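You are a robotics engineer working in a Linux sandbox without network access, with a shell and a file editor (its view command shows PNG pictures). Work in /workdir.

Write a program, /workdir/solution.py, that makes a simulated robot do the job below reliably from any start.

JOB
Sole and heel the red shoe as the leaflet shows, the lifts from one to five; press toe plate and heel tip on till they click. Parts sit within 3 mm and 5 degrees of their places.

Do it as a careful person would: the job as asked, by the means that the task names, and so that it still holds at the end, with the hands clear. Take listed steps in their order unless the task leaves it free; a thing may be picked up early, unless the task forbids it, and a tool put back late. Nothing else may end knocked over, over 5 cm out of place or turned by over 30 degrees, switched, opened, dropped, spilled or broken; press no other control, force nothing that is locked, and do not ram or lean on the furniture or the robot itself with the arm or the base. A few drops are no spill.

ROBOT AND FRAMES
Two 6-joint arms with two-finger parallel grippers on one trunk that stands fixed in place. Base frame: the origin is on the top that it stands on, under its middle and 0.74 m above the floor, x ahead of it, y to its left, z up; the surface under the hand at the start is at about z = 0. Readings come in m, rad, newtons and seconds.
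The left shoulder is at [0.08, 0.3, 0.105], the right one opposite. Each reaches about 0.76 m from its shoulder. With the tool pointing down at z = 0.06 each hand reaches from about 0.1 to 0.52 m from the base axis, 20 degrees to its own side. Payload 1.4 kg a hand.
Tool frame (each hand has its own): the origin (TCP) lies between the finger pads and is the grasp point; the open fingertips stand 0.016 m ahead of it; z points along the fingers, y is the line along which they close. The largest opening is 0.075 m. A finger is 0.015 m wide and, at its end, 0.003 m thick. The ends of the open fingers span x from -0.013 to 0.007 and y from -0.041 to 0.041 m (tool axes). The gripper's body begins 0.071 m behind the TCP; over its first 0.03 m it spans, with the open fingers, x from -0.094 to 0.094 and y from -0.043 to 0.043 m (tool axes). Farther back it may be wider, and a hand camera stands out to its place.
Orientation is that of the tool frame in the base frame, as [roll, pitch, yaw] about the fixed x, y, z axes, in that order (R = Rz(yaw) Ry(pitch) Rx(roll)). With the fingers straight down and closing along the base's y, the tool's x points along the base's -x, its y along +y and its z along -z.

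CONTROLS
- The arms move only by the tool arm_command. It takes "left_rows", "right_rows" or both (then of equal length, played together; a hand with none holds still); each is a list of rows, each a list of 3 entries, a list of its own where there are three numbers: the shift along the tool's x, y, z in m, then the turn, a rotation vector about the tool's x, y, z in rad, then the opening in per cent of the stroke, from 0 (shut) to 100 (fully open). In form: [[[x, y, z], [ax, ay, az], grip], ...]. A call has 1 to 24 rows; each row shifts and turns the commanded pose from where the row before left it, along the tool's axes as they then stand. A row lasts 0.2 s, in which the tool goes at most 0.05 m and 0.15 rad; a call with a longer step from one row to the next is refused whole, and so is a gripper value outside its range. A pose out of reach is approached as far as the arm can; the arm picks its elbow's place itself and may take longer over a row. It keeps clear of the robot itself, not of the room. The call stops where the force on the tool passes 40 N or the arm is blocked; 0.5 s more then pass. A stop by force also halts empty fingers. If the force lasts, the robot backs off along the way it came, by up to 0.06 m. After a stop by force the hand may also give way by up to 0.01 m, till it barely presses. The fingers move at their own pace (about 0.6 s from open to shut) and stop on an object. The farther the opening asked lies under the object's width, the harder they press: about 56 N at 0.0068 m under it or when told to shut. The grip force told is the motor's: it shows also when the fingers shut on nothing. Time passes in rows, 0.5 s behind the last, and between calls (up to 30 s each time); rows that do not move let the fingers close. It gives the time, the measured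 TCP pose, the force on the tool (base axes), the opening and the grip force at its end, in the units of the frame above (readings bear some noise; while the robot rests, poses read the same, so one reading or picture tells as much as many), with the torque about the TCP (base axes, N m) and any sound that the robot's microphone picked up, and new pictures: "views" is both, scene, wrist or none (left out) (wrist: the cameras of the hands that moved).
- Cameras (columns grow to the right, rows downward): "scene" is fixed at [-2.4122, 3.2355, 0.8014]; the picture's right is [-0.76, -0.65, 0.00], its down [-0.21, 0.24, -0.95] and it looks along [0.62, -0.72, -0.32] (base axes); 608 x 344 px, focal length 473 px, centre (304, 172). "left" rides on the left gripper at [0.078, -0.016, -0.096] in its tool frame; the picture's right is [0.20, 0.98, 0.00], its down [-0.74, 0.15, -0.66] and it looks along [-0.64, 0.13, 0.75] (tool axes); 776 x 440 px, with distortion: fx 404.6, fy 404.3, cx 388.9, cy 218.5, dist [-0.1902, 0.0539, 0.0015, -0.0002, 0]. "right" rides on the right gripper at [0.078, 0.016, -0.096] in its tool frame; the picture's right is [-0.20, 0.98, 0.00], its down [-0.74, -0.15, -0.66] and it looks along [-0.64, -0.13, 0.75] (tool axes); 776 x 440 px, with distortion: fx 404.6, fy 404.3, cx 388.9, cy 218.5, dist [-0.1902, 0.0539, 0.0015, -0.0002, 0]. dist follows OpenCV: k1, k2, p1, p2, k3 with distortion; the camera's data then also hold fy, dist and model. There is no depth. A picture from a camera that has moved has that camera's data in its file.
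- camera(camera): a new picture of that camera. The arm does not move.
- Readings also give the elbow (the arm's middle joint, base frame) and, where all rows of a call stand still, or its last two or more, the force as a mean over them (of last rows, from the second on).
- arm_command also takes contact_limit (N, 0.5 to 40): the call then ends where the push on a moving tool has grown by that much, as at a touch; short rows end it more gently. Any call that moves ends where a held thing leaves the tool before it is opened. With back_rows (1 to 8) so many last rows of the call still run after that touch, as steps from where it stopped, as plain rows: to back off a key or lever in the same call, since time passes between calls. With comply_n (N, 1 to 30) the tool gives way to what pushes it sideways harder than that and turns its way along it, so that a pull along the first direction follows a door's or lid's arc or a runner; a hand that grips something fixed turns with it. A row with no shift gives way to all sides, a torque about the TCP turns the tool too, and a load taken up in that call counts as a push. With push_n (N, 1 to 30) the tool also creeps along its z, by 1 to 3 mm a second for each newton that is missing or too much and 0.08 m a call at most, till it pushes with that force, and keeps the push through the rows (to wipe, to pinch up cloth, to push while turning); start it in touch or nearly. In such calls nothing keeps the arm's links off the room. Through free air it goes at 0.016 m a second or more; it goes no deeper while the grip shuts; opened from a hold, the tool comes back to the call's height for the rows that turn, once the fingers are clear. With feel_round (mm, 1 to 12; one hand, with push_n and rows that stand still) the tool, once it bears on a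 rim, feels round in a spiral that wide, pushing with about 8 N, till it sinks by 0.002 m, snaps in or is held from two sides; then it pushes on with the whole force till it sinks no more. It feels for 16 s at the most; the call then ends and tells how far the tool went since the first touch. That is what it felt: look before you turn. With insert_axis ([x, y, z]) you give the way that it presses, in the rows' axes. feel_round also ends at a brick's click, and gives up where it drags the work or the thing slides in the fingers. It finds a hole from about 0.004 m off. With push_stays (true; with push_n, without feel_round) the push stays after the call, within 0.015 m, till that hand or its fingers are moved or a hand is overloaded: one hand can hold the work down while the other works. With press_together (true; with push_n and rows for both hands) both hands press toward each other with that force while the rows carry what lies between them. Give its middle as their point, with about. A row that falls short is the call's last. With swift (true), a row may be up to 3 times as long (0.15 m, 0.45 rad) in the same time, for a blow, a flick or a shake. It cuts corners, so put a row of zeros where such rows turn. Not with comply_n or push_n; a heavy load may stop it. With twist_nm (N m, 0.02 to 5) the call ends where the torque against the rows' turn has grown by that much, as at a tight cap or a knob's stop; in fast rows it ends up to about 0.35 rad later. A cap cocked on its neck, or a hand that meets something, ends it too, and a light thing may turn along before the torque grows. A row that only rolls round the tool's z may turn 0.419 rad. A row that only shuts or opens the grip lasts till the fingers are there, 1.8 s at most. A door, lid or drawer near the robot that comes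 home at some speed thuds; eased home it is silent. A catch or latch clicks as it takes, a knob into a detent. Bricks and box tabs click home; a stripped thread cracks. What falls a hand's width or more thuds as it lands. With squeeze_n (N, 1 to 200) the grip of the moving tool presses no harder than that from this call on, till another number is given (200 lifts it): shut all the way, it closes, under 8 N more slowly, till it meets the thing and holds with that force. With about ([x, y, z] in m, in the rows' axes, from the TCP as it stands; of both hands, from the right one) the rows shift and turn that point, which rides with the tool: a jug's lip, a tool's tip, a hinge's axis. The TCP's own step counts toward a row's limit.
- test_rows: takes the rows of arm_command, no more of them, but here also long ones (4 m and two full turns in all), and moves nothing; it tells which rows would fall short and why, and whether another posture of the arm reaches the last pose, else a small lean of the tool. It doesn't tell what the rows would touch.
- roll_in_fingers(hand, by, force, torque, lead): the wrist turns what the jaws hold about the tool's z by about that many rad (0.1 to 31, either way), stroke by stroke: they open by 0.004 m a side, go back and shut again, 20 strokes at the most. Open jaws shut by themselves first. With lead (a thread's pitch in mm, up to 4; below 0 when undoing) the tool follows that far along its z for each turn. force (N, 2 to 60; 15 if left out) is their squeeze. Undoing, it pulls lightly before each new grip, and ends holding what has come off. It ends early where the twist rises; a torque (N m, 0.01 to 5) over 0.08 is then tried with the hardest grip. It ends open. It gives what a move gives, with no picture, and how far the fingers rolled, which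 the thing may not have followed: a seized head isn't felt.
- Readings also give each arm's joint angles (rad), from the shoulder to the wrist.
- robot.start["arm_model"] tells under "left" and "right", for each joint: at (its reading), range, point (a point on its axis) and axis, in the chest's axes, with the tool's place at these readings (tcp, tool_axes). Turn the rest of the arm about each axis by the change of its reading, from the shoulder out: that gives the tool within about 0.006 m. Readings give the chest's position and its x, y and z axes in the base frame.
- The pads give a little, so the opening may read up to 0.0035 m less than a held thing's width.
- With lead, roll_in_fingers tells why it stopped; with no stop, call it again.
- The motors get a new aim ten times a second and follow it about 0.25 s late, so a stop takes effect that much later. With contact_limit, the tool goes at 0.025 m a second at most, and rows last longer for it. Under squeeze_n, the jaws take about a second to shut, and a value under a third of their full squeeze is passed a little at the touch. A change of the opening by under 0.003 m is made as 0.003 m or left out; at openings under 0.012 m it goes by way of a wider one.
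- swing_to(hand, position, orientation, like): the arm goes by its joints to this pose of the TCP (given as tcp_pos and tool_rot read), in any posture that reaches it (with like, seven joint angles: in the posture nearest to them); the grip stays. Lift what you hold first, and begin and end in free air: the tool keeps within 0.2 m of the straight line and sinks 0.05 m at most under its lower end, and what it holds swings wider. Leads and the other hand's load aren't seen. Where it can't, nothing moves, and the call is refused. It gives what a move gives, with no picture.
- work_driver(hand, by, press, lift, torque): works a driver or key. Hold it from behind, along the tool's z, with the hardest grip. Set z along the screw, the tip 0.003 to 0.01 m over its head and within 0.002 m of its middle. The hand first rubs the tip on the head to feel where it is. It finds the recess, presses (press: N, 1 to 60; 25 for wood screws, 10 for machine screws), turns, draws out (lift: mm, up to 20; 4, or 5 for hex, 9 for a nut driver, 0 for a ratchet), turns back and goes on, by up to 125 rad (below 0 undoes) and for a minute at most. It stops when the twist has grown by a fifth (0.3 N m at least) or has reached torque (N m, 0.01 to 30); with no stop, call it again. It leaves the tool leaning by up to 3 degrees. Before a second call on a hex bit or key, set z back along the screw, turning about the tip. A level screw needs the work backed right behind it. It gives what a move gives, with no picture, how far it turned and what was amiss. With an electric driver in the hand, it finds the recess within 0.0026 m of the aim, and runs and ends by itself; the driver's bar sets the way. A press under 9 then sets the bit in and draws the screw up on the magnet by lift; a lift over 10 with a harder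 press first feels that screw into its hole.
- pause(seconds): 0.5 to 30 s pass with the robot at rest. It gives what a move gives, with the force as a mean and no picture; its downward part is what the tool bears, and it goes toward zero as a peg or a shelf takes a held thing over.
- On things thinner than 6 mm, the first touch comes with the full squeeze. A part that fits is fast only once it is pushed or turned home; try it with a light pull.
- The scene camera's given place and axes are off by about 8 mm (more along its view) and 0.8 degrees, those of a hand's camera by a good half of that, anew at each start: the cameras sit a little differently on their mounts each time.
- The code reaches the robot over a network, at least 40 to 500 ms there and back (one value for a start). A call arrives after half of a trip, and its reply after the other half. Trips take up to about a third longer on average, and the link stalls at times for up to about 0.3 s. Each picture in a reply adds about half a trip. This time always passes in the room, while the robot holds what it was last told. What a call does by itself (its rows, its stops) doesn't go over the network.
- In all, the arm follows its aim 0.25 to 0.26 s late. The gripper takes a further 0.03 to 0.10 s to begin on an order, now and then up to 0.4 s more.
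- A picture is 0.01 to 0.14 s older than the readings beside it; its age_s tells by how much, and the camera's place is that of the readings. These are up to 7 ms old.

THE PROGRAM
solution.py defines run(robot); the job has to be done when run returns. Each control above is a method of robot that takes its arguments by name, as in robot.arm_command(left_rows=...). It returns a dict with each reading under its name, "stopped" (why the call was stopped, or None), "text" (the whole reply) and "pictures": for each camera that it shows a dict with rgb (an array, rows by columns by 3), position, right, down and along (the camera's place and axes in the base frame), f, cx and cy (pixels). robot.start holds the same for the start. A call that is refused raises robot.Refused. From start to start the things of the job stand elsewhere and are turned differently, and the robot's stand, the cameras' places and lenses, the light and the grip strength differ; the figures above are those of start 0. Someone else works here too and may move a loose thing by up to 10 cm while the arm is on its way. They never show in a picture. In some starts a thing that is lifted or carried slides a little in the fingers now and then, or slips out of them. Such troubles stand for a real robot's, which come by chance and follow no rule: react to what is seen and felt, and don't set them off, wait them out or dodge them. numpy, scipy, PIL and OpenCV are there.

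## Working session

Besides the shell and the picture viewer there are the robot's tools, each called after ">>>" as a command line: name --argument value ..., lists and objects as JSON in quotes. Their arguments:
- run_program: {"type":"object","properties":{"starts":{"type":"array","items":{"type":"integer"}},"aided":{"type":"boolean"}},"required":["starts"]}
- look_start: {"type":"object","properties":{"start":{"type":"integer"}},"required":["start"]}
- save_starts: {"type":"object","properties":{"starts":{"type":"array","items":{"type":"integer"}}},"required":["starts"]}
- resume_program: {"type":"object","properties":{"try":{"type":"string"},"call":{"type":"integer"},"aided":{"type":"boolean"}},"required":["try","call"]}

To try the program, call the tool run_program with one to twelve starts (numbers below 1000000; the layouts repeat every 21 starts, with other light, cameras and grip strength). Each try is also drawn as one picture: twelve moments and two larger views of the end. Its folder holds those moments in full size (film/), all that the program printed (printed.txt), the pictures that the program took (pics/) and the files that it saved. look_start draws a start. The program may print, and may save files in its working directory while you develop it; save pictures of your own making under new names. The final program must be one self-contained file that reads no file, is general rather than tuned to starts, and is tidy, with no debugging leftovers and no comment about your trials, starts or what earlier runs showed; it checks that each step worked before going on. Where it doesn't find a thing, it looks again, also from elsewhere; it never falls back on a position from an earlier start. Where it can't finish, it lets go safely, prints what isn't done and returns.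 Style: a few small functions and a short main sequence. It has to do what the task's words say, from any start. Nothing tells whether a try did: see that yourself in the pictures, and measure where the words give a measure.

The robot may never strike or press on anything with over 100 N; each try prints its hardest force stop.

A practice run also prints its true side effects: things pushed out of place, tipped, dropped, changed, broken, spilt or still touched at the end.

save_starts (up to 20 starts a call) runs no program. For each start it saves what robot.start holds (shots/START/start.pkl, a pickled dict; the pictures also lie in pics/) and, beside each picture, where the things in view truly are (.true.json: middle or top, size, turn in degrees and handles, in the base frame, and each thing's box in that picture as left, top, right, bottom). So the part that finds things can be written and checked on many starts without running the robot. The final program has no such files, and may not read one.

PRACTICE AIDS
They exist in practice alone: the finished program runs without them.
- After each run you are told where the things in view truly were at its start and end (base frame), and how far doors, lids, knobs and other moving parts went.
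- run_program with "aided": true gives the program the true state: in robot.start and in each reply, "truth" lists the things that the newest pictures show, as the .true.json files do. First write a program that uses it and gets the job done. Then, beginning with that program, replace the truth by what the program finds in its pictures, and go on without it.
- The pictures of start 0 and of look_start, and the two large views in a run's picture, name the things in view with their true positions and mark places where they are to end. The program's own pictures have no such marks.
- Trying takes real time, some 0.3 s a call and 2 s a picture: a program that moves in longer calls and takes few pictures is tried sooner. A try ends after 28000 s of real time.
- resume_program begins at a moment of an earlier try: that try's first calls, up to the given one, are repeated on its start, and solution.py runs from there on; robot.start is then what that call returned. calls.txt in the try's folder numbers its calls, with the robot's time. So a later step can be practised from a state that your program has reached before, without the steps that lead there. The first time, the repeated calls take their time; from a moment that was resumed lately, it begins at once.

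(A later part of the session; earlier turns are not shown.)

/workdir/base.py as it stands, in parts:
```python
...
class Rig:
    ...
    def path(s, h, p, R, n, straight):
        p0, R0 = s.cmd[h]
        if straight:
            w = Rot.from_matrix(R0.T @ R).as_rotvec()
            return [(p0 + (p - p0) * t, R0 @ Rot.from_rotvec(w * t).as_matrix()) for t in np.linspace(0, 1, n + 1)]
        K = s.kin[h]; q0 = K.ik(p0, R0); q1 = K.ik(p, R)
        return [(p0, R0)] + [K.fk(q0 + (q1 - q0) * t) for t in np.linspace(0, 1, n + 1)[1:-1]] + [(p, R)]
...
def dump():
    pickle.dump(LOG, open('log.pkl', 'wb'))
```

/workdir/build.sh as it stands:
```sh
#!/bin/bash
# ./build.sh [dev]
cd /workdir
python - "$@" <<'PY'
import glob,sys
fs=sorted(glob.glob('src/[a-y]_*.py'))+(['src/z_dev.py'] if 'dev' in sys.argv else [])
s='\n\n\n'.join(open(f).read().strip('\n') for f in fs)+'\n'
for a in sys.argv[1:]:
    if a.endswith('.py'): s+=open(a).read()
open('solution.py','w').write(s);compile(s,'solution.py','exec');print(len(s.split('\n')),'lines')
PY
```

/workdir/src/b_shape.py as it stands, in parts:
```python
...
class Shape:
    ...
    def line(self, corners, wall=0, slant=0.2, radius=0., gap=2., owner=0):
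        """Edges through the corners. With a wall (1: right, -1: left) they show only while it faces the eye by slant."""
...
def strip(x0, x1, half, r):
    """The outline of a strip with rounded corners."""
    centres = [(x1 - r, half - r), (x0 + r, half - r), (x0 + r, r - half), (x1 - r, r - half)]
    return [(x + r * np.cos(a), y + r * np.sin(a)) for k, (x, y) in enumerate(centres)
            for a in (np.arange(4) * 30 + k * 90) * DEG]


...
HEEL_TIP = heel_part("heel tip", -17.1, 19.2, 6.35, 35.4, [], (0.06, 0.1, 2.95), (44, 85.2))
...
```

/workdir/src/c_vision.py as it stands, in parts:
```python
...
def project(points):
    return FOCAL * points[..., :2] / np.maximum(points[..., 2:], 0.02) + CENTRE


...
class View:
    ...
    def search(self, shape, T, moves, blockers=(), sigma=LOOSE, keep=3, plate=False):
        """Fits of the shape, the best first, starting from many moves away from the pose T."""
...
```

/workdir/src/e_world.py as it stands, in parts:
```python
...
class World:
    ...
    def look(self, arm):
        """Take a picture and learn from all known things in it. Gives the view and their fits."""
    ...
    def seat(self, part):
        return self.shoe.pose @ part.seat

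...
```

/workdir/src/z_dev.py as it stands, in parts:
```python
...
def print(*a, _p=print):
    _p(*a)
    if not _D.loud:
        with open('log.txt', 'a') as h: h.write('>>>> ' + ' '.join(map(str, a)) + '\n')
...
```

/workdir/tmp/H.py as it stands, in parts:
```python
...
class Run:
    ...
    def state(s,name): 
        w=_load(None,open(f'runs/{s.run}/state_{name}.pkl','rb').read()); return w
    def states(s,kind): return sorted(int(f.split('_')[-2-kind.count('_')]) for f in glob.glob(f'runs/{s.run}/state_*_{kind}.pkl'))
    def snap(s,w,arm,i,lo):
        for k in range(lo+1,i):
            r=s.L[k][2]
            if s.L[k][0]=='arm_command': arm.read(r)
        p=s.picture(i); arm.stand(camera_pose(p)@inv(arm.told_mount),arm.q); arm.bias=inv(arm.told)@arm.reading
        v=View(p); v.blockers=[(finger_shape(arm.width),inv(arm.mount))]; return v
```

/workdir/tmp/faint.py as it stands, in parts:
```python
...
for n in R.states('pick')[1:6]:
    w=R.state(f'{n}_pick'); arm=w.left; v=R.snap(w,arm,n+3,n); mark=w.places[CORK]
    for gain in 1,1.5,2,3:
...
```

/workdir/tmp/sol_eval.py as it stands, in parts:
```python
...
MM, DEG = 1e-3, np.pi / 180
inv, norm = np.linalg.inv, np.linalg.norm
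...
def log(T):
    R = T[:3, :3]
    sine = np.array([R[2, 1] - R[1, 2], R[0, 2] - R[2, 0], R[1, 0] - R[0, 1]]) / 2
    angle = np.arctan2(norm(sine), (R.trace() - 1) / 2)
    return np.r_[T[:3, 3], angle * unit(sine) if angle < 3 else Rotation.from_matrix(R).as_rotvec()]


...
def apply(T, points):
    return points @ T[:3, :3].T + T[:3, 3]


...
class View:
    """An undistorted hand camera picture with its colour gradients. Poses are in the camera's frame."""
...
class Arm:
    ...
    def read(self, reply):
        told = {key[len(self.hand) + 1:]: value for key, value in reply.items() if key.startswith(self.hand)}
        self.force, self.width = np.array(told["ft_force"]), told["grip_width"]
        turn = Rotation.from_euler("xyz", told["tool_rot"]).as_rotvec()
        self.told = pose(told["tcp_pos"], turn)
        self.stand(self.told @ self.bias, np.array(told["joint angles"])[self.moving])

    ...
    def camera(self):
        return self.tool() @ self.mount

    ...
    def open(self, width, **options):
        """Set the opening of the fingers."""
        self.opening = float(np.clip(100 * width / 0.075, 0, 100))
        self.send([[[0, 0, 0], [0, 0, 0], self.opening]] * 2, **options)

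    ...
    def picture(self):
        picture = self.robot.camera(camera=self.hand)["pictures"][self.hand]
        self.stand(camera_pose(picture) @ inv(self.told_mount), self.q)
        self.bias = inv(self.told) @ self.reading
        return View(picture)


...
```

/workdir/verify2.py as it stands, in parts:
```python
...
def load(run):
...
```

```bash
cd /workdir && python - <<'E'
import glob,re
for f in sorted(glob.glob('runs/0[4-8]*_start*/log.txt')):
    L=open(f,errors='ignore').read().split('\n'); cur=''
    for i,l in enumerate(L):
        m=re.search(r'\] (insert|pick|set_down|turn_over|settle|sweep) (.*)',l)
        if m: cur=m[1]+' '+m[2].strip()
        if 'check' in l and 'True' in l and 'held' in L[i+1] and ' T[' in L[i+2]:
            print(f.split('/')[1],cur[7:],re.sub(r'\s+',' ',L[i+1].replace('held','')),'|',re.sub(r'\s+',' ',L[i+2].split('seat')[1]))
E
```

```text
040_start71 shank [91 128s] 0.88/0.6 moved [-0. 0.2 1. -0. -1. 0.3] w 0.0146 |  [ 0.3 0.9 39.8 -0.1 -1.1 0.2] T[-0.3 -0.4 37.4] yaw 0 tilt 1
040_start72 sole [195 266s] 0.90/0.4 moved [ 2.9 0.1 -0.6 0.3 6.3 -0.9] w 0.0517 |  [-0.4 0.1 57.5 -0.3 7.5 -1.3] T[ 1. -1. 52.8] yaw -1 tilt 8
040_start73 sole [163 254s] 0.82/0.5 moved [ 0.5 0. -0.7 0.1 -5.3 -0.1] w 0.0532 |  [-0.7 -2.5 59.4 0.2 -4.8 -0.4] T[-2. -3. 61.8] yaw 0 tilt 5
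040_start74 sole [128 162s] 0.91/0.5 moved [ 2.7 -0.1 0.2 0.6 3.2 -0.2] w 0.0522 |  [ 2.8 0.3 40.7 0.5 3.2 -0.1] T[ 4. -0. 38.8] yaw 0 tilt 3
040_start75 shank [63 87s] 0.89/0.7 moved [ 0.4 0.4 2.3 -0.4 -1.6 -0. ] w 0.0145 |  [-0.4 1.5 64.9 0.2 -1.3 0.2] T[-1.3 0.6 62.4] yaw 0 tilt 0
040_start75 sole [141 171s] 0.88/0.5 moved [ 2.2 -0.1 0.6 0.3 3.1 0.2] w 0.0522 |  [ 0.8 -0.8 58.8 0.2 3.8 0. ] T[ 1. 24. 56.8] yaw 0 tilt 4
040_start75 heel tip [604 751s] 0.80/0.8 moved [ 0.5 -3.1 -2.3 0.2 -0.3 3.1] w 0.052 |  [-0.6 -5.2 19.2 -0.1 -0.3 3. ] T[-0.4 18.6 20.7] yaw 5 tilt 2
047_start88 shank [59 87s] 0.87/0.6 moved [-0.4 0.3 1.2 -0.1 -1.6 0.4] w 0.0144 |  [-0.1 0.6 45.9 0.1 -1.5 0.3] T[-0.3 -0.4 44.4] yaw 0 tilt 0
047_start91 sole [142 162s] 0.84/0.5 moved [ 2.7 -0.3 -0. -0.2 0.2 0.2] w 0.0525 |  [ 1.7 -1.4 60.6 0.4 0.7 0.1] T[ 3. -3. 59.8] yaw 0 tilt 1
047_start94 sole [168 226s] 0.81/0.5 moved [ 0.7 0.1 -0.2 0.2 -4.4 -0. ] w 0.0536 |  [-1.2 -1.2 59.4 0.4 -3.5 0.1] T[-2. -2. 60.8] yaw 0 tilt 3
047_start95 sole [157 182s] 0.82/0.5 moved [-0.4 -0. -0.4 0.5 -0.9 0.2] w 0.0534 |  [-0.5 0.4 10.5 0.3 -1.3 0.2] T[-1. 1. 10.8] yaw 0 tilt 1
053_start100 shank [59 82s] 0.87/0.6 moved [-0.1 0.2 1.3 0.2 -1.5 0.4] w 0.0146 |  [ 0.6 0.5 41.1 0.5 -1.7 0.3] T[ 0.7 -0.4 38.4] yaw 0 tilt 0
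053_start96 shank [73 99s] 0.86/0.6 moved [ 0.4 0.4 1.8 -0. -1.6 0.4] w 0.0146 |  [ 0.5 0.2 46.3 0. -1.8 0.5] T[ 0.7 -0.4 45.4] yaw 0 tilt 0
053_start97 heel tip [1124 1797s] 0.81/0.8 moved [-0.5 1.1 -0.9 0.6 -2. -2.5] w 0.0525 |  [ 1.3 -3.2 20.2 0.2 -2.4 -3. ] T[ 1.6 -5.4 21.7] yaw 0 tilt 0
053_start98 heel tip [702 861s] 0.86/0.8 moved [-0.3 -2. 0.4 4.1 1. 1.2] w 0.0534 |  [-0.6 -2.3 1.6 4.3 0.9 1.2] T[ 0.6 -2.4 3.7] yaw 0 tilt 0
056_start103 cork filler [151 199s] 0.76/1.1 moved [ 0.3 0.2 0.8 2. -0.5 -1. ] w 0.0485 |  [-0.5 -0.7 5.3 1.8 -0.6 -1. ] T[-0.9 -0.6 4.4] yaw 0 tilt 0
056_start105 heel tip [885 1362s] 0.68/0.9 moved [-0.9 -4. -3.1 5.4 0.3 3.8] w 0.0526 |  [ 0.8 -8. 20.5 5.5 -0.2 3.7] T[ 1.6 -7.4 21.7] yaw 3 tilt 1
056_start105 heel tip [897 1373s] 0.82/0.9 moved [ 0.1 -1. 0.4 2.5 1.2 0.8] w 0.0533 |  [ 0.2 -2.6 1.7 2.4 0.9 0.8] T[ 0.6 -0.4 2.7] yaw 0 tilt 6
059_start111 heel tip [1129 1433s] 0.62/0.8 moved [ 0.1 -0.4 -3.6 6.4 -1.5 -2.5] w 0.0526 |  [-1.6 -1.8 18.3 6.4 -1.8 -2.6] T[-2.4 -2.4 20.7] yaw 1 tilt 0
059_start111 heel tip [1137 1440s] 0.79/0.9 moved [ 0. -2.2 1.4 3.7 2.3 1.5] w 0.0533 |  [ 0.5 -1.9 2.3 3.7 2.1 1.7] T[-0.4 -0.4 3.7] yaw 4 tilt 7
059_start115 sole [155 208s] 0.64/0.6 moved [ 3.5 0.8 -3.5 0.2 -14.7 -0.3] w 0.0536 |  [ 16.5 5.6 65.6 1.3 -18.3 -0.4] T[ 8. 4. 77.8] yaw -1 tilt 21
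059_start115 sole [157 210s] 0.86/0.5 moved [-0.9 -0.6 1.6 -0.1 -2.1 -0.6] w 0.0536 |  [ 1.9 -0.6 48. 0.2 -3.1 -1.4] T[ 0. -1. 49.8] yaw -1 tilt 3
065_start138 cork filler [667 2172s] 0.78/1.1 moved [ 0.2 0.1 0.4 1.1 -1.2 -1. ] w 0.0485 |  [ 0.8 0.5 7.5 1.3 -1.1 -1. ] T[1.1 0.4 6.4] yaw 0 tilt 1
065_start141 shank [57 82s] 0.84/0.6 moved [-0.5 0.4 1.1 0. -2. 0.7] w 0.0145 |  [-0.7 0.5 40.9 -0.2 -1.9 0.6] T[-0.3 -0.4 39.4] yaw 0 tilt 0
065_start144 sole [181 267s] 0.85/0.5 moved [-0.2 -0. 0.2 0.2 1.8 0.1] w 0.0532 |  [-0.5 -0.3 35.1 0.2 1.8 0.1] T[ 0. -0. 33.8] yaw 0 tilt 2
065_start145 shank [65 91s] 0.91/0.6 moved [ 0.3 0.2 0.9 -0.1 -0.6 0.1] w 0.0145 |  [ 0.3 0. 40.2 0.1 -0.6 0.3] T[-0.3 -1.4 38.4] yaw 0 tilt 1
065_start147 heel tip [724 856s] 0.76/0.8 moved [ 0.1 -1.8 -3.4 0.2 -0.8 0.4] w 0.0516 |  [ 2.2 -5.6 20.1 -0. -1.3 0.5] T[ 2.6 -7.4 22.7] yaw 5 tilt 2
065_start147 heel tip [726 858s] 0.82/0.8 moved [ 0.2 -1.3 0.9 -0.6 2.3 3.5] w 0.0536 |  [-0.7 0.7 9.9 -0.3 2.7 3.5] T[-0.4 -0.4 10.7] yaw 4 tilt 3
065_start148 heel tip [643 818s] 0.85/0.8 moved [ 0.3 -1.8 -4. -0.4 -1.6 -0.9] w 0.0522 |  [ 2.1 -3.8 18.4 -1. -1.8 -0.9] T[ 2.6 -5.4 19.7] yaw 3 tilt 2
081_start141 shank [8 82s] 0.84/0.6 moved [-0.4 0.2 0.9 -0.3 -1.6 0.3] w 0.0145 |  [-0.3 0.3 40.1 -0.6 -1.7 0.1] T[ 0.7 -0.4 38.4] yaw 0 tilt 1
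083_start145 shank [14 92s] 0.91/0.6 moved [ 0.3 0.2 0.9 -0.1 -0.6 0.1] w 0.0145 |  [ 0.3 0. 39.8 -0.1 -0.5 0.1] T[ 0.7 -1.4 37.4] yaw 0 tilt 1
085_start146 shank [69 97s] 0.86/0.6 moved [-0.2 0.3 1.1 -0.1 -1.6 0.4] w 0.0149 |  [ 0.1 0.1 40.2 -0.2 -1.5 0.2] T[ 0.7 -0.4 38.4] yaw 0 tilt 1
085_start149 heel tip [600 860s] 0.78/0.8 moved [-0.1 -2. 0.5 4.4 0.7 0.6] w 0.0536 |  [-0.3 -2.3 1.9 4.4 1. 0.8] T[ 0.6 -2.4 3.7] yaw 0 tilt 0
085_start151 heel tip [649 771s] 0.89/0.8 moved [-0.4 -0.7 -4. -0.1 -2.8 -3.2] w 0.0517 |  [ 0.3 -4.4 20.2 -0.3 -3.1 -2.9] T[ 0.6 -5.4 21.7] yaw 1 tilt 0
085_start153 heel tip [562 807s] 0.88/0.8 moved [-0.4 1. -0.8 0.4 -1.7 -2.1] w 0.0524 |  [-0.6 -2.8 23.1 0.3 -2. -2.1] T[-0.4 -4.4 24.7] yaw 0 tilt 0
085_start154 shank [73 105s] 0.87/0.6 moved [-0.2 0.3 1.4 -0.1 -2. 0.3] w 0.0146 |  [-0.2 -0.4 45.6 -0.4 -2.1 0.5] T[ 0.7 -1.4 44.4] yaw 0 tilt 0
085_start155 shank [59 101s] 0.90/0.6 moved [ 0.4 0.4 1.8 -0.2 -1.4 0.4] w 0.0146 |  [ 0.2 0.5 46.7 -0.1 -1.4 0.2] T[-0.3 -0.4 44.4] yaw 0 tilt 0
085_start155 heel tip [612 931s] 0.89/0.8 moved [-0.6 1. -0.8 0.3 -2.1 -2.6] w 0.052 |  [-0.3 1.4 21.3 0.2 -2.1 -2.9] T[-0.4 -0.4 22.7] yaw 0 tilt 0
085_start159 shank [59 88s] 0.83/0.6 moved [ 0.4 0.6 2.2 0.4 -1.9 0.6] w 0.0145 |  [-1.1 0.2 65.3 0.3 -1.7 0.4] T[-1.3 -1.4 63.4] yaw 0 tilt 0
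```

```bash
cd /workdir && python - <<'E'
import glob,re,pickle,numpy as np
from collections import Counter
C=Counter();CT=Counter()
for f in sorted(glob.glob('runs/0[4-8]*_start*/log.pkl')):
    try: L=pickle.load(open(f,'rb'))
    except Exception as e: continue
    last={}
    for n,kw,r in L:
        for x in r.get('truth') or []: last[x['name']]=x
    for nm,c,z in (('rubber heel tip',C,.158),('toe plate',CT,.16)):
        x=last.get(nm)
        if x and abs(x['centre'][2]-z)<.004:
            k=(abs(round(x['yaw']+90)),x.get('tilt'));c[k]+=1
            if k[0]>1 or k[1]>1: print(f,nm,k,x['centre'])
print(C,CT)
E
```

```text
runs/040_start75/log.pkl rubber heel tip (2, 0) [0.341, 0.196, 0.158]
runs/059_start111/log.pkl rubber heel tip (2, 0) [0.341, 0.196, 0.158]
runs/085_start151/log.pkl rubber heel tip (3, 3) [0.341, 0.196, 0.159]
Counter({(0, 0): 42, (1, 0): 13, (2, 0): 2, (3, 3): 1}) Counter({(0, 0): 63})
```

```bash
cd /workdir && ./build.sh dev >/dev/null && cp solution.py tmp/sol_eval.py && cat > tmp/t1.py <<'E'
exec(open('tmp/H.py').read())
ims=[]
for run,n in [('085_start151',649),('085_start155',612),('085_start153',562),('085_start149',600),('059_start111',1129),('065_start148',643)]:
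    R=Run(run); v=View(R.picture(n))
    c=v.rgb[110:290,360:600]; c=np.clip(255*(c/120.)**.7,0,255).astype(np.uint8)[:,:,::-1]
    ims.append(cv2.resize(c,None,fx=2.3,fy=2.3,interpolation=cv2.INTER_CUBIC))
cv2.imwrite('tmp/m.png',np.vstack([np.hstack(ims[i:i+3]) for i in range(0,len(ims),3)]))
E
python tmp/t1.py; sed -n 1,40p src/b_shape.py | cut -c1-140; grep -n "HEEL\b\|HEEL_PINS =" src/b_shape.py | head
```

```text
# ---------------------------------------------------------------- shapes

class Shape:
    """Edge points and convex solids of a thing. It is drawn in mm and kept in m."""

    def __init__(self):
        self.points, self.tangents, self.walls = np.zeros((3, 0, 3))
        self.radii, self.slants, self.owners, self.solids = np.zeros(0), np.zeros(0), np.zeros(0, int), []

    def line(self, corners, wall=0, slant=0.2, radius=0., gap=2., owner=0):
        """Edges through the corners. With a wall (1: right, -1: left) they show only while it faces the eye by slant."""
        corners = np.array(corners, float) * MM
        for a, b in zip(corners, corners[1:]):
            n = max(1, round(norm(b - a) / MM / gap))
            self.points = np.r_[self.points, a + (np.arange(n)[:, None] + 0.5) / n * (b - a)]
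            self.tangents = np.r_[self.tangents, [unit(b - a)] * n]
            self.walls = np.r_[self.walls, [wall * unit(np.cross(b - a, [0, 0, 1]))] * n]
            self.radii = np.r_[self.radii, [radius * MM] * n]
            self.slants = np.r_[self.slants, [slant * abs(wall)] * n]
            self.owners = np.r_[self.owners, [owner] * n]
        return self

    def ring(self, x, y, z, radius, owner=0):
        angles = np.linspace(0, 2 * np.pi, 13)
        return self.line([(x + radius * np.cos(a), y + radius * np.sin(a), z) for a in angles], gap=9, owner=owner)

    def solid(self, corners):
        corners = np.array(corners, float) * MM
        self.solids.append((0, np.unique(ConvexHull(corners).equations.round(5), axis=0), corners))
        return self

    def add(self, other, T):
        """Take in another shape that stands at T."""
        first = 1 + self.owners.max(initial=-1)
        self.points = np.r_[self.points, apply(T, other.points)]
        self.tangents = np.r_[self.tangents, other.tangents @ T[:3, :3].T]
        self.walls = np.r_[self.walls, other.walls @ T[:3, :3].T]
        self.radii, self.slants = np.r_[self.radii, other.radii], np.r_[self.slants, other.slants]
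        self.owners = np.r_[self.owners, other.owners + first]
        self.solids += [(owner + first, planes @ inv(T), apply(T, corners)) for owner, planes, corners in other.solids]
62:HEEL = [(0.005, 0.06), (0.019, 0.274), (0.06, 0.421), (0.137, 0.568), (0.252, 0.708), (0.396, 0.838), (0.538, 0.937),
111:    side = np.array(HEEL) * (38 - back, half) + (back, 0)Traceback (most recent call last):
  File "/workdir/tmp/t1.py", line 4, in <module>
    R=Run(run); v=View(R.picture(n))
                       ~~~~~~~~~^^^
  File "<string>", line 12, in picture
KeyError: 1129
```

View /workdir/tmp/m.png

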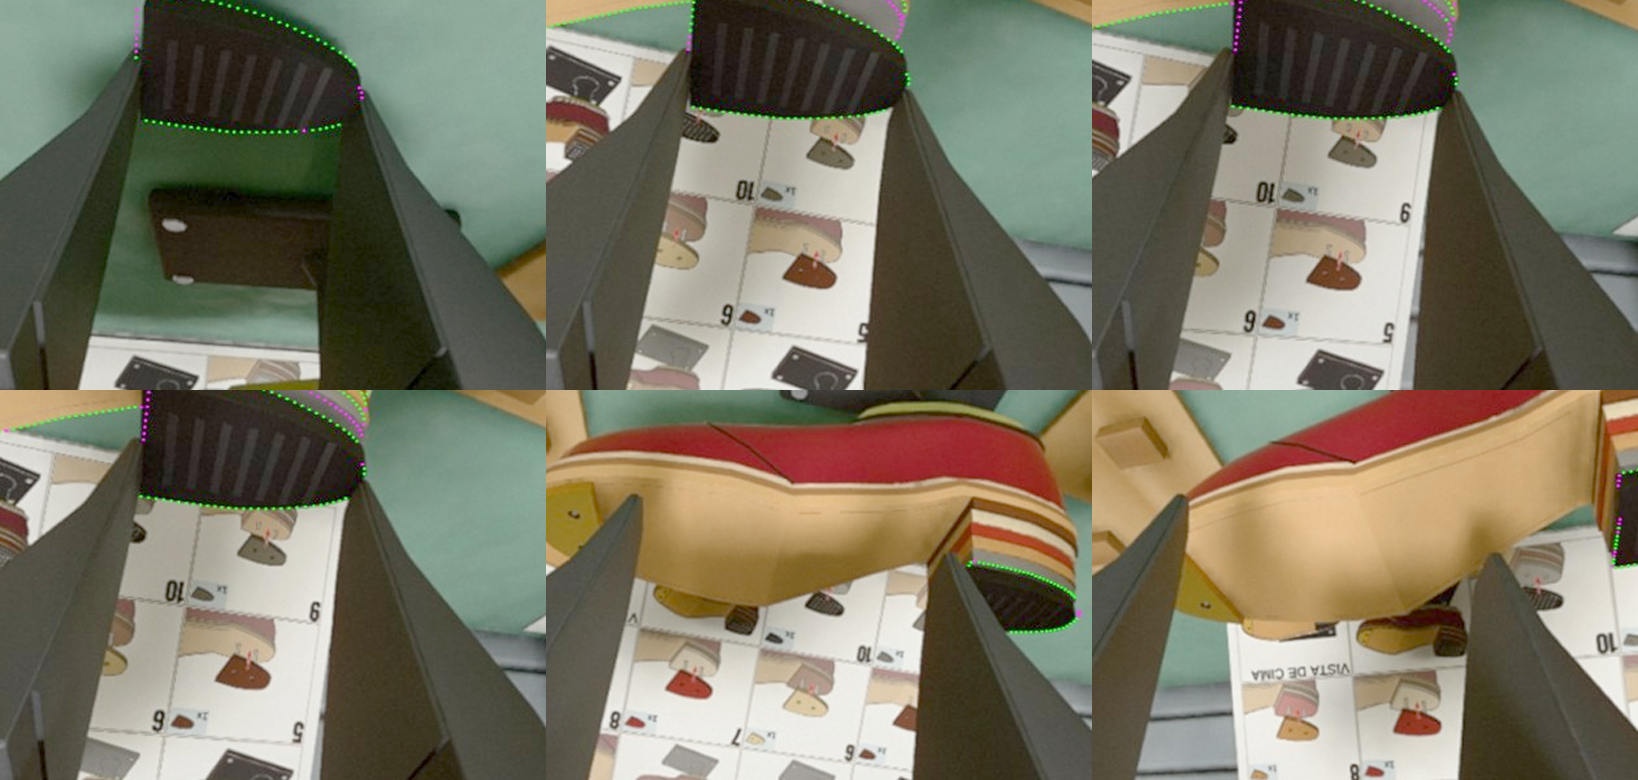

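```bash
cd /workdir && sed -i "s/('059_start111',1129)/('085_start151',651)/" tmp/t1.py && cat >> tmp/t1.py <<'E'
for run,a,b in ('085_start151',643,667),('085_start155',606,625):
    R=Run(run)
    print(run,[(i,R.L[i][1].get('squeeze_n'),R.L[i][2].get('left_grip_width'),R.L[i][2].get('left_finger_force')) for i in range(a,b) if R.L[i][0]=='arm_command'])
E
python tmp/t1.py
```

```text
085_start151 [(643, None, 0.0666, 0.1), (645, 10, 0.0525, 6.2), (646, None, 0.0525, 6.1), (648, None, 0.0517, 7.9), (650, None, 0.0536, 12.6), (652, 200, 0.0531, 56.1), (654, None, 0.0531, 56.0), (656, None, 0.0531, 56.1), (658, None, 0.0531, 55.9), (660, None, 0.0531, 56.2), (662, None, 0.0531, 55.4), (663, None, 0.0531, 57.0), (664, None, 0.0531, 56.3), (665, None, 0.0611, 0.1), (666, None, 0.0611, 0.0)]
085_start155 [(606, None, 0.0666, 0.1), (608, 10, 0.052, 9.5), (609, None, 0.052, 9.5), (611, None, 0.052, 9.5), (613, None, 0.0533, 16.4), (615, 200, 0.0536, 51.5), (617, None, 0.0536, 51.1), (619, None, 0.0536, 51.2), (621, None, 0.0536, 51.3), (623, None, 0.0536, 51.2)]
```

View /workdir/tmp/m.png

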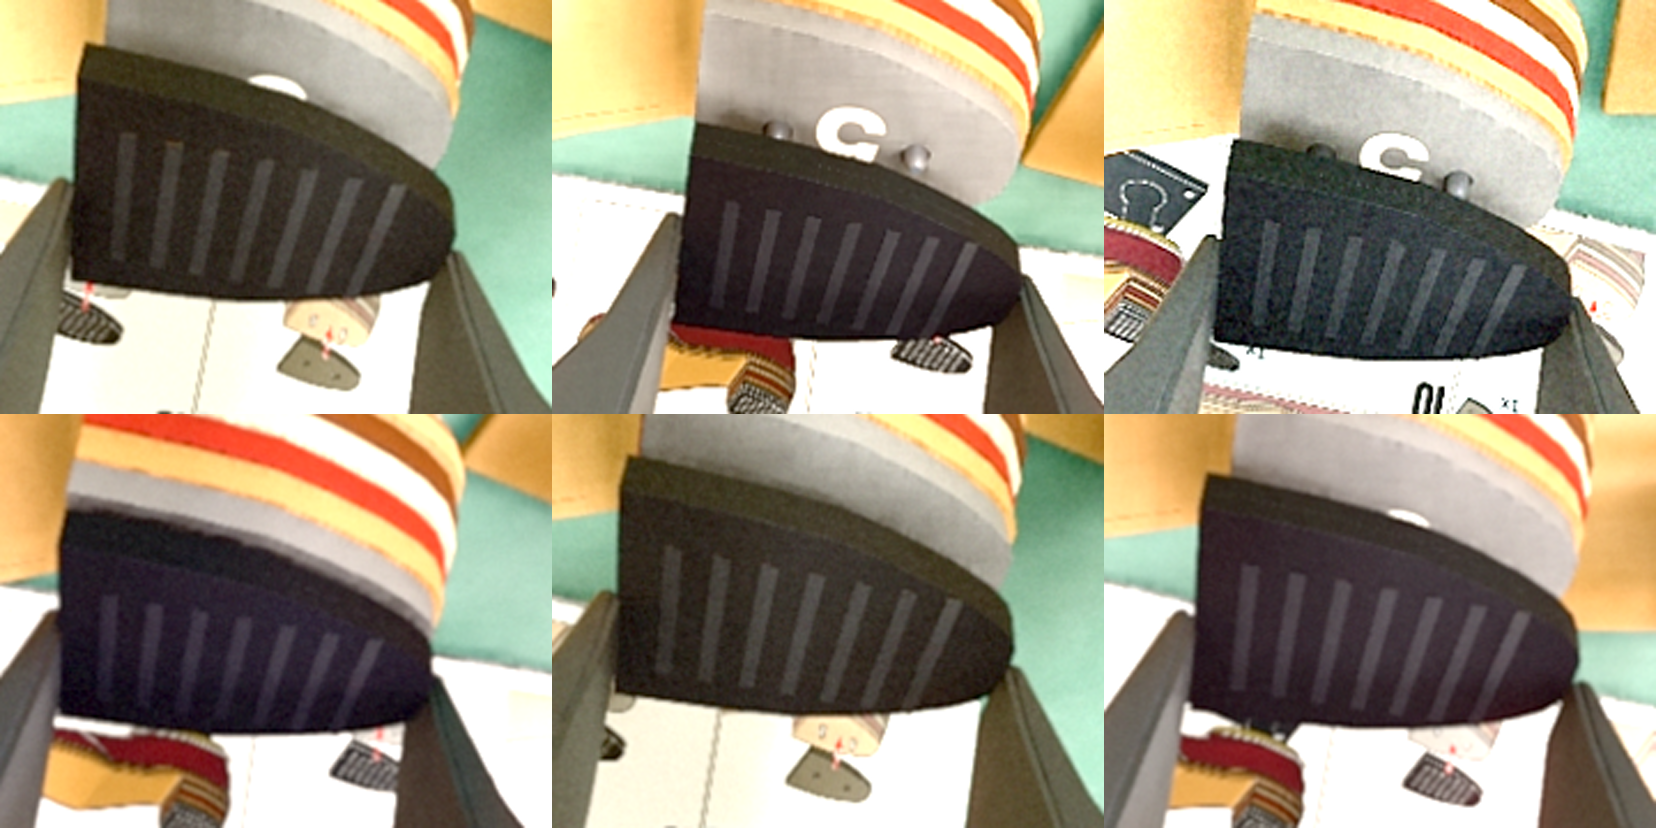

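```bash
cd /workdir && sed -n 1,91p src/a_geom.py | grep -n -A6 "^def inv\|^def spread\|^def apply\|^def adjoint"; sed -n 200,263p src/c_vision.py; cat > tmp/t2.py <<'E'
exec(open('tmp/H.py').read())
import re
cases=[]
for d in sorted(glob.glob('runs/0[4-8]*_start*')):
    run=d.split('/')[1]
    if not os.path.exists(d+'/log.pkl'): continue
    txt=open(d+'/log.txt',errors='ignore').read()
    for m in re.finditer(r'\[(\d+) \d+s\] insert heel tip',txt):
        n=int(m[1])
        if not os.path.exists(f'{d}/state_{n}_insert.pkl'): continue
        R=Run(run)
        looks=[]
        for i in range(n+1,len(R.L)):
            nm,kw,r=R.L[i]
            if nm=='arm_command' and (kw.get('push_n') or r['left_grip_width']>.057 or r['left_grip_width']<.04): break
            if nm=='camera' and i in R.files:
                x=[x for x in r.get('truth') or [] if x['name']=='rubber heel tip']
                looks.append((i,x[0] if x else None))
        if looks and any(x for _,x in looks):
            cases.append((run,n,looks))
pickle.dump(cases,open('tmp/tipcases.pkl','wb'));print(len(cases),sum(len(c[2]) for c in cases))
E
python tmp/t2.py
```

```text
52:def adjoint(T):
53-    """Carries a small motion from the frame T into the frame that T is given in."""
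54-    (x, y, z), A = T[:3, 3], np.zeros((6, 6))
55-    A[:3, :3] = A[3:, 3:] = T[:3, :3]
56-    A[:3, 3:] = np.array([[0, -z, y], [z, 0, -x], [-y, x, 0]]) @ T[:3, :3]
57-    return A
58-
--
60:def apply(T, points):
61-    return points @ T[:3, :3].T + T[:3, 3]
62-
63-
64-def unit(v):
65-    return v / np.maximum(norm(v, axis=-1, keepdims=True), 1e-12)
66-
--
89:def spread(shift, turn):
90-    """Six sizes of a motion, from mm and degrees."""
91-    return np.r_[np.broadcast_to(shift, 3) * MM, np.broadcast_to(turn, 3) * DEG]
        return cv2.erode(mask, np.ones((7, 7))) > 0

    def scores(self, shape, T, moves, blur, free, plate, count=60):
        """How well the shape's outline lies on edges, for many moves away from the pose T. A plate must show its face."""
        if len(moves) > 4000:
            return np.concatenate([self.scores(shape, T, some, blur, free, plate, count) for some in np.array_split(moves, 4)])
        always = np.flatnonzero((shape.slants <= 0) & (shape.radii == 0))
        k = always[np.linspace(0, len(always) - 1, count).astype(int)]
        R, places = (T[:3, :3] @ Rotation.from_rotvec(moves[:, 3:]).as_matrix()).astype(np.float32), apply(T, moves[:, :3])
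        X, D = ((R.reshape(-1, 3) @ v[k].T.astype(np.float32)).reshape(-1, 3, count) for v in (shape.points, shape.tangents))
        X += places.astype(np.float32)[:, :, None]
        x, y = (X[:, i] / np.maximum(X[:, 2], 0.02) for i in (0, 1))
        way = np.rint(np.arctan2(D[:, 0] - x * D[:, 2], y * D[:, 2] - D[:, 1]) * (8 / np.pi)).astype(np.int32) & 7
        u, v = ((FOCAL * w + size / 2 + 0.5).clip(0, size - 1).astype(np.int32) for w, size in zip((x, y), CANVAS))
        at = v * CANVAS[0] + u
        seen = free.ravel()[at]
        score = (self.response(blur).ravel()[at * 8 + way] * seen).sum(1) / (0.6 * seen.sum(1) + 0.4 * count)
        return score * np.interp(-(unit(places) * R[:, :, 2]).sum(1), (0.25, 0.5, 1), (0, 0.8, 1)) if plate else score

    def search(self, shape, T, moves, blockers=(), sigma=LOOSE, keep=3, plate=False):
        """Fits of the shape, the best first, starting from many moves away from the pose T."""
        rng, free, scatter = np.random.default_rng(0), self.free(blockers), moves.std(0) + 1e-6
        centre, size = moves.mean(0), np.ptp(shape.points, axis=0).max()
        pixel = np.median(norm(apply(T, moves[:, :3]), axis=1)) / FOCAL * np.r_[1, 1, 1, [2 / size] * 3]
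        moves = distinct(moves, self.scores(shape, T, moves, 9, free, plate, 36), 14 * pixel, 20 * keep)
        for blur in (9, 5, 5, 3, 3):
            near = moves[:, None] + rng.normal(size=(len(moves), 30, 6)) * 0.6 * np.minimum(blur * pixel, scatter)
            near[:, 0] = moves
            score = self.scores(shape, T, near.reshape(-1, 6), blur, free, plate).reshape(len(moves), -1)
            moves, score = near[np.arange(len(moves)), score.argmax(1)], score.max(1)
        fits = [self.refine(shape, T @ exp(move), sigma, blockers, T @ exp(np.where(scatter > sigma, move, centre)),
                            (6, 4, 3, 2, 2))
                for move in distinct(moves, score, np.maximum(5 * pixel, scatter / 5), keep)]
        return sorted(fits, key=lambda fit: -fit.support * min(fit.share, 0.6))

    def patches(self, part, blockers):
        """Pixels all over the patches that have the part's colour."""
        small = cv2.resize(self.rgb, None, fx=1 / 3, fy=1 / 3, interpolation=cv2.INTER_AREA)
        likely = cv2.dilate(cv2.erode((suits(part, small) > 0.7).astype(np.uint8), np.ones((2, 2))), np.ones((5, 5)))
        return 6 * np.argwhere(likely[::2, ::2] & self.free(blockers)[::6, ::6])[:, ::-1]

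    def colour(self, part, T, blockers=()):
        """The colour of the part's face at T."""
        X = apply(T, np.r_[part.face, 0.9 * part.face + 0.1 * np.roll(part.face, len(part.face) // 2, 0)])
        X = X[self.unblocked(X, blockers)]
        return np.median(pixels(self.rgb, project(X)), axis=0) if len(X) > 3 else np.array([0., 255, 0])

    def covers(self, part, T):
        """Whether the face at T has the part's colour, and in a hollow is tinted more like it than like the lining."""
        colour = self.colour(part, T)
        red, _, blue = np.log(colour + 10)
        if part.floor < 0:
            return abs(blue - red - part.colour[1] + part.colour[0]) < abs(blue - red - LINING_TINT)
        return suits(part, colour) > 0.6

    def markings(self, part, T):
        """How much the face at T speaks for this side of a heel part: the top has a figure or ribs between the holes."""
        if part.board is not HEEL_BOARD:
            return 0
        x, y = np.meshgrid(np.linspace(4.5, 19.5, 31), np.linspace(-7, 7, 29))
        X = apply(T, np.stack([x * MM - part.seat[0, 3], y * MM, np.full_like(x, part.thick)], -1))
        profile = np.log(cv2.remap(self.rgb, project(X).astype(np.float32), None, cv2.INTER_LINEAR).mean(2) + 5).mean(0)
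        contrast = np.std(profile - np.polyval(np.polyfit(x[0], profile, 3), x[0]))
        return part.side * 0.2 * np.tanh(np.log(contrast / 0.06 + 1e-3))
22 151
```

```bash
cd /workdir && cat > tmp/t3.py <<'E'
exec(open('tmp/H.py').read())
ims=[];acc=[]
for s in (146,149,151,153,155,158,160,154):
    run=f'085_start{s}';R=Run(run)
    n=max(R.states('pick')); w=R.state(f'{n}_pick'); arm=w.left
    looks=[i for i in range(n+1,n+14) if i in R.files]
    lo=n
    for i in looks[:3]:
        v=R.snap(w,arm,i,lo);lo=i
        w.snap=lambda a,v=v:v
        w.look(arm)
    mark=w.places[HEEL_TIP];T=inv(arm.camera())@mark.pose
    x,y=np.meshgrid(np.arange(-20,42,.1),np.arange(-22,22,.1))
    X=apply(T,np.stack([x*MM-HEEL_TIP.seat[0,3],y*MM,np.full_like(x,HEEL_TIP.thick)],-1))
    c=cv2.remap(v.rgb,project(X).astype(np.float32),None,cv2.INTER_CUBIC).mean(2)
    c=c/np.median(c[150:290,100:500]);acc.append(c)
A=np.mean(acc,0)
im=np.clip((A-.7)*300,0,255).astype(np.uint8)
im=cv2.resize(im,None,fx=2,fy=2)
for k in range(-20,42,5): cv2.putText(im,str(k),((k+20)*20,15),0,.5,255);cv2.line(im,((k+20)*20,15),((k+20)*20,25),255)
for k in range(-20,22,5): cv2.putText(im,str(k),(0,(k+22)*20),0,.5,128);cv2.line(im,(25,(k+22)*20),(35,(k+22)*20),128)
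cv2.imwrite('tmp/m.png',im)
p=A[170:270].mean(0);d=np.gradient(cv2.GaussianBlur(p[None],(0,0),2)[0])
from scipy.signal import find_peaks
print('up',x[0][find_peaks(d,height=.008)[0]],'down',x[0][find_peaks(-d,height=.008)[0]])
E
python tmp/t3.py
```

```text
up [-19.7 -18.  -15.5  -6.7  -3.7  -0.5   2.4   5.6  11.6  17.7  23.8  29.9  33.   38.   39.7] down [-16.7  -4.6   0.4   1.5   6.4   7.6  13.7  18.7  19.8  26.   32.1  37.1  38.9  41.5]
```

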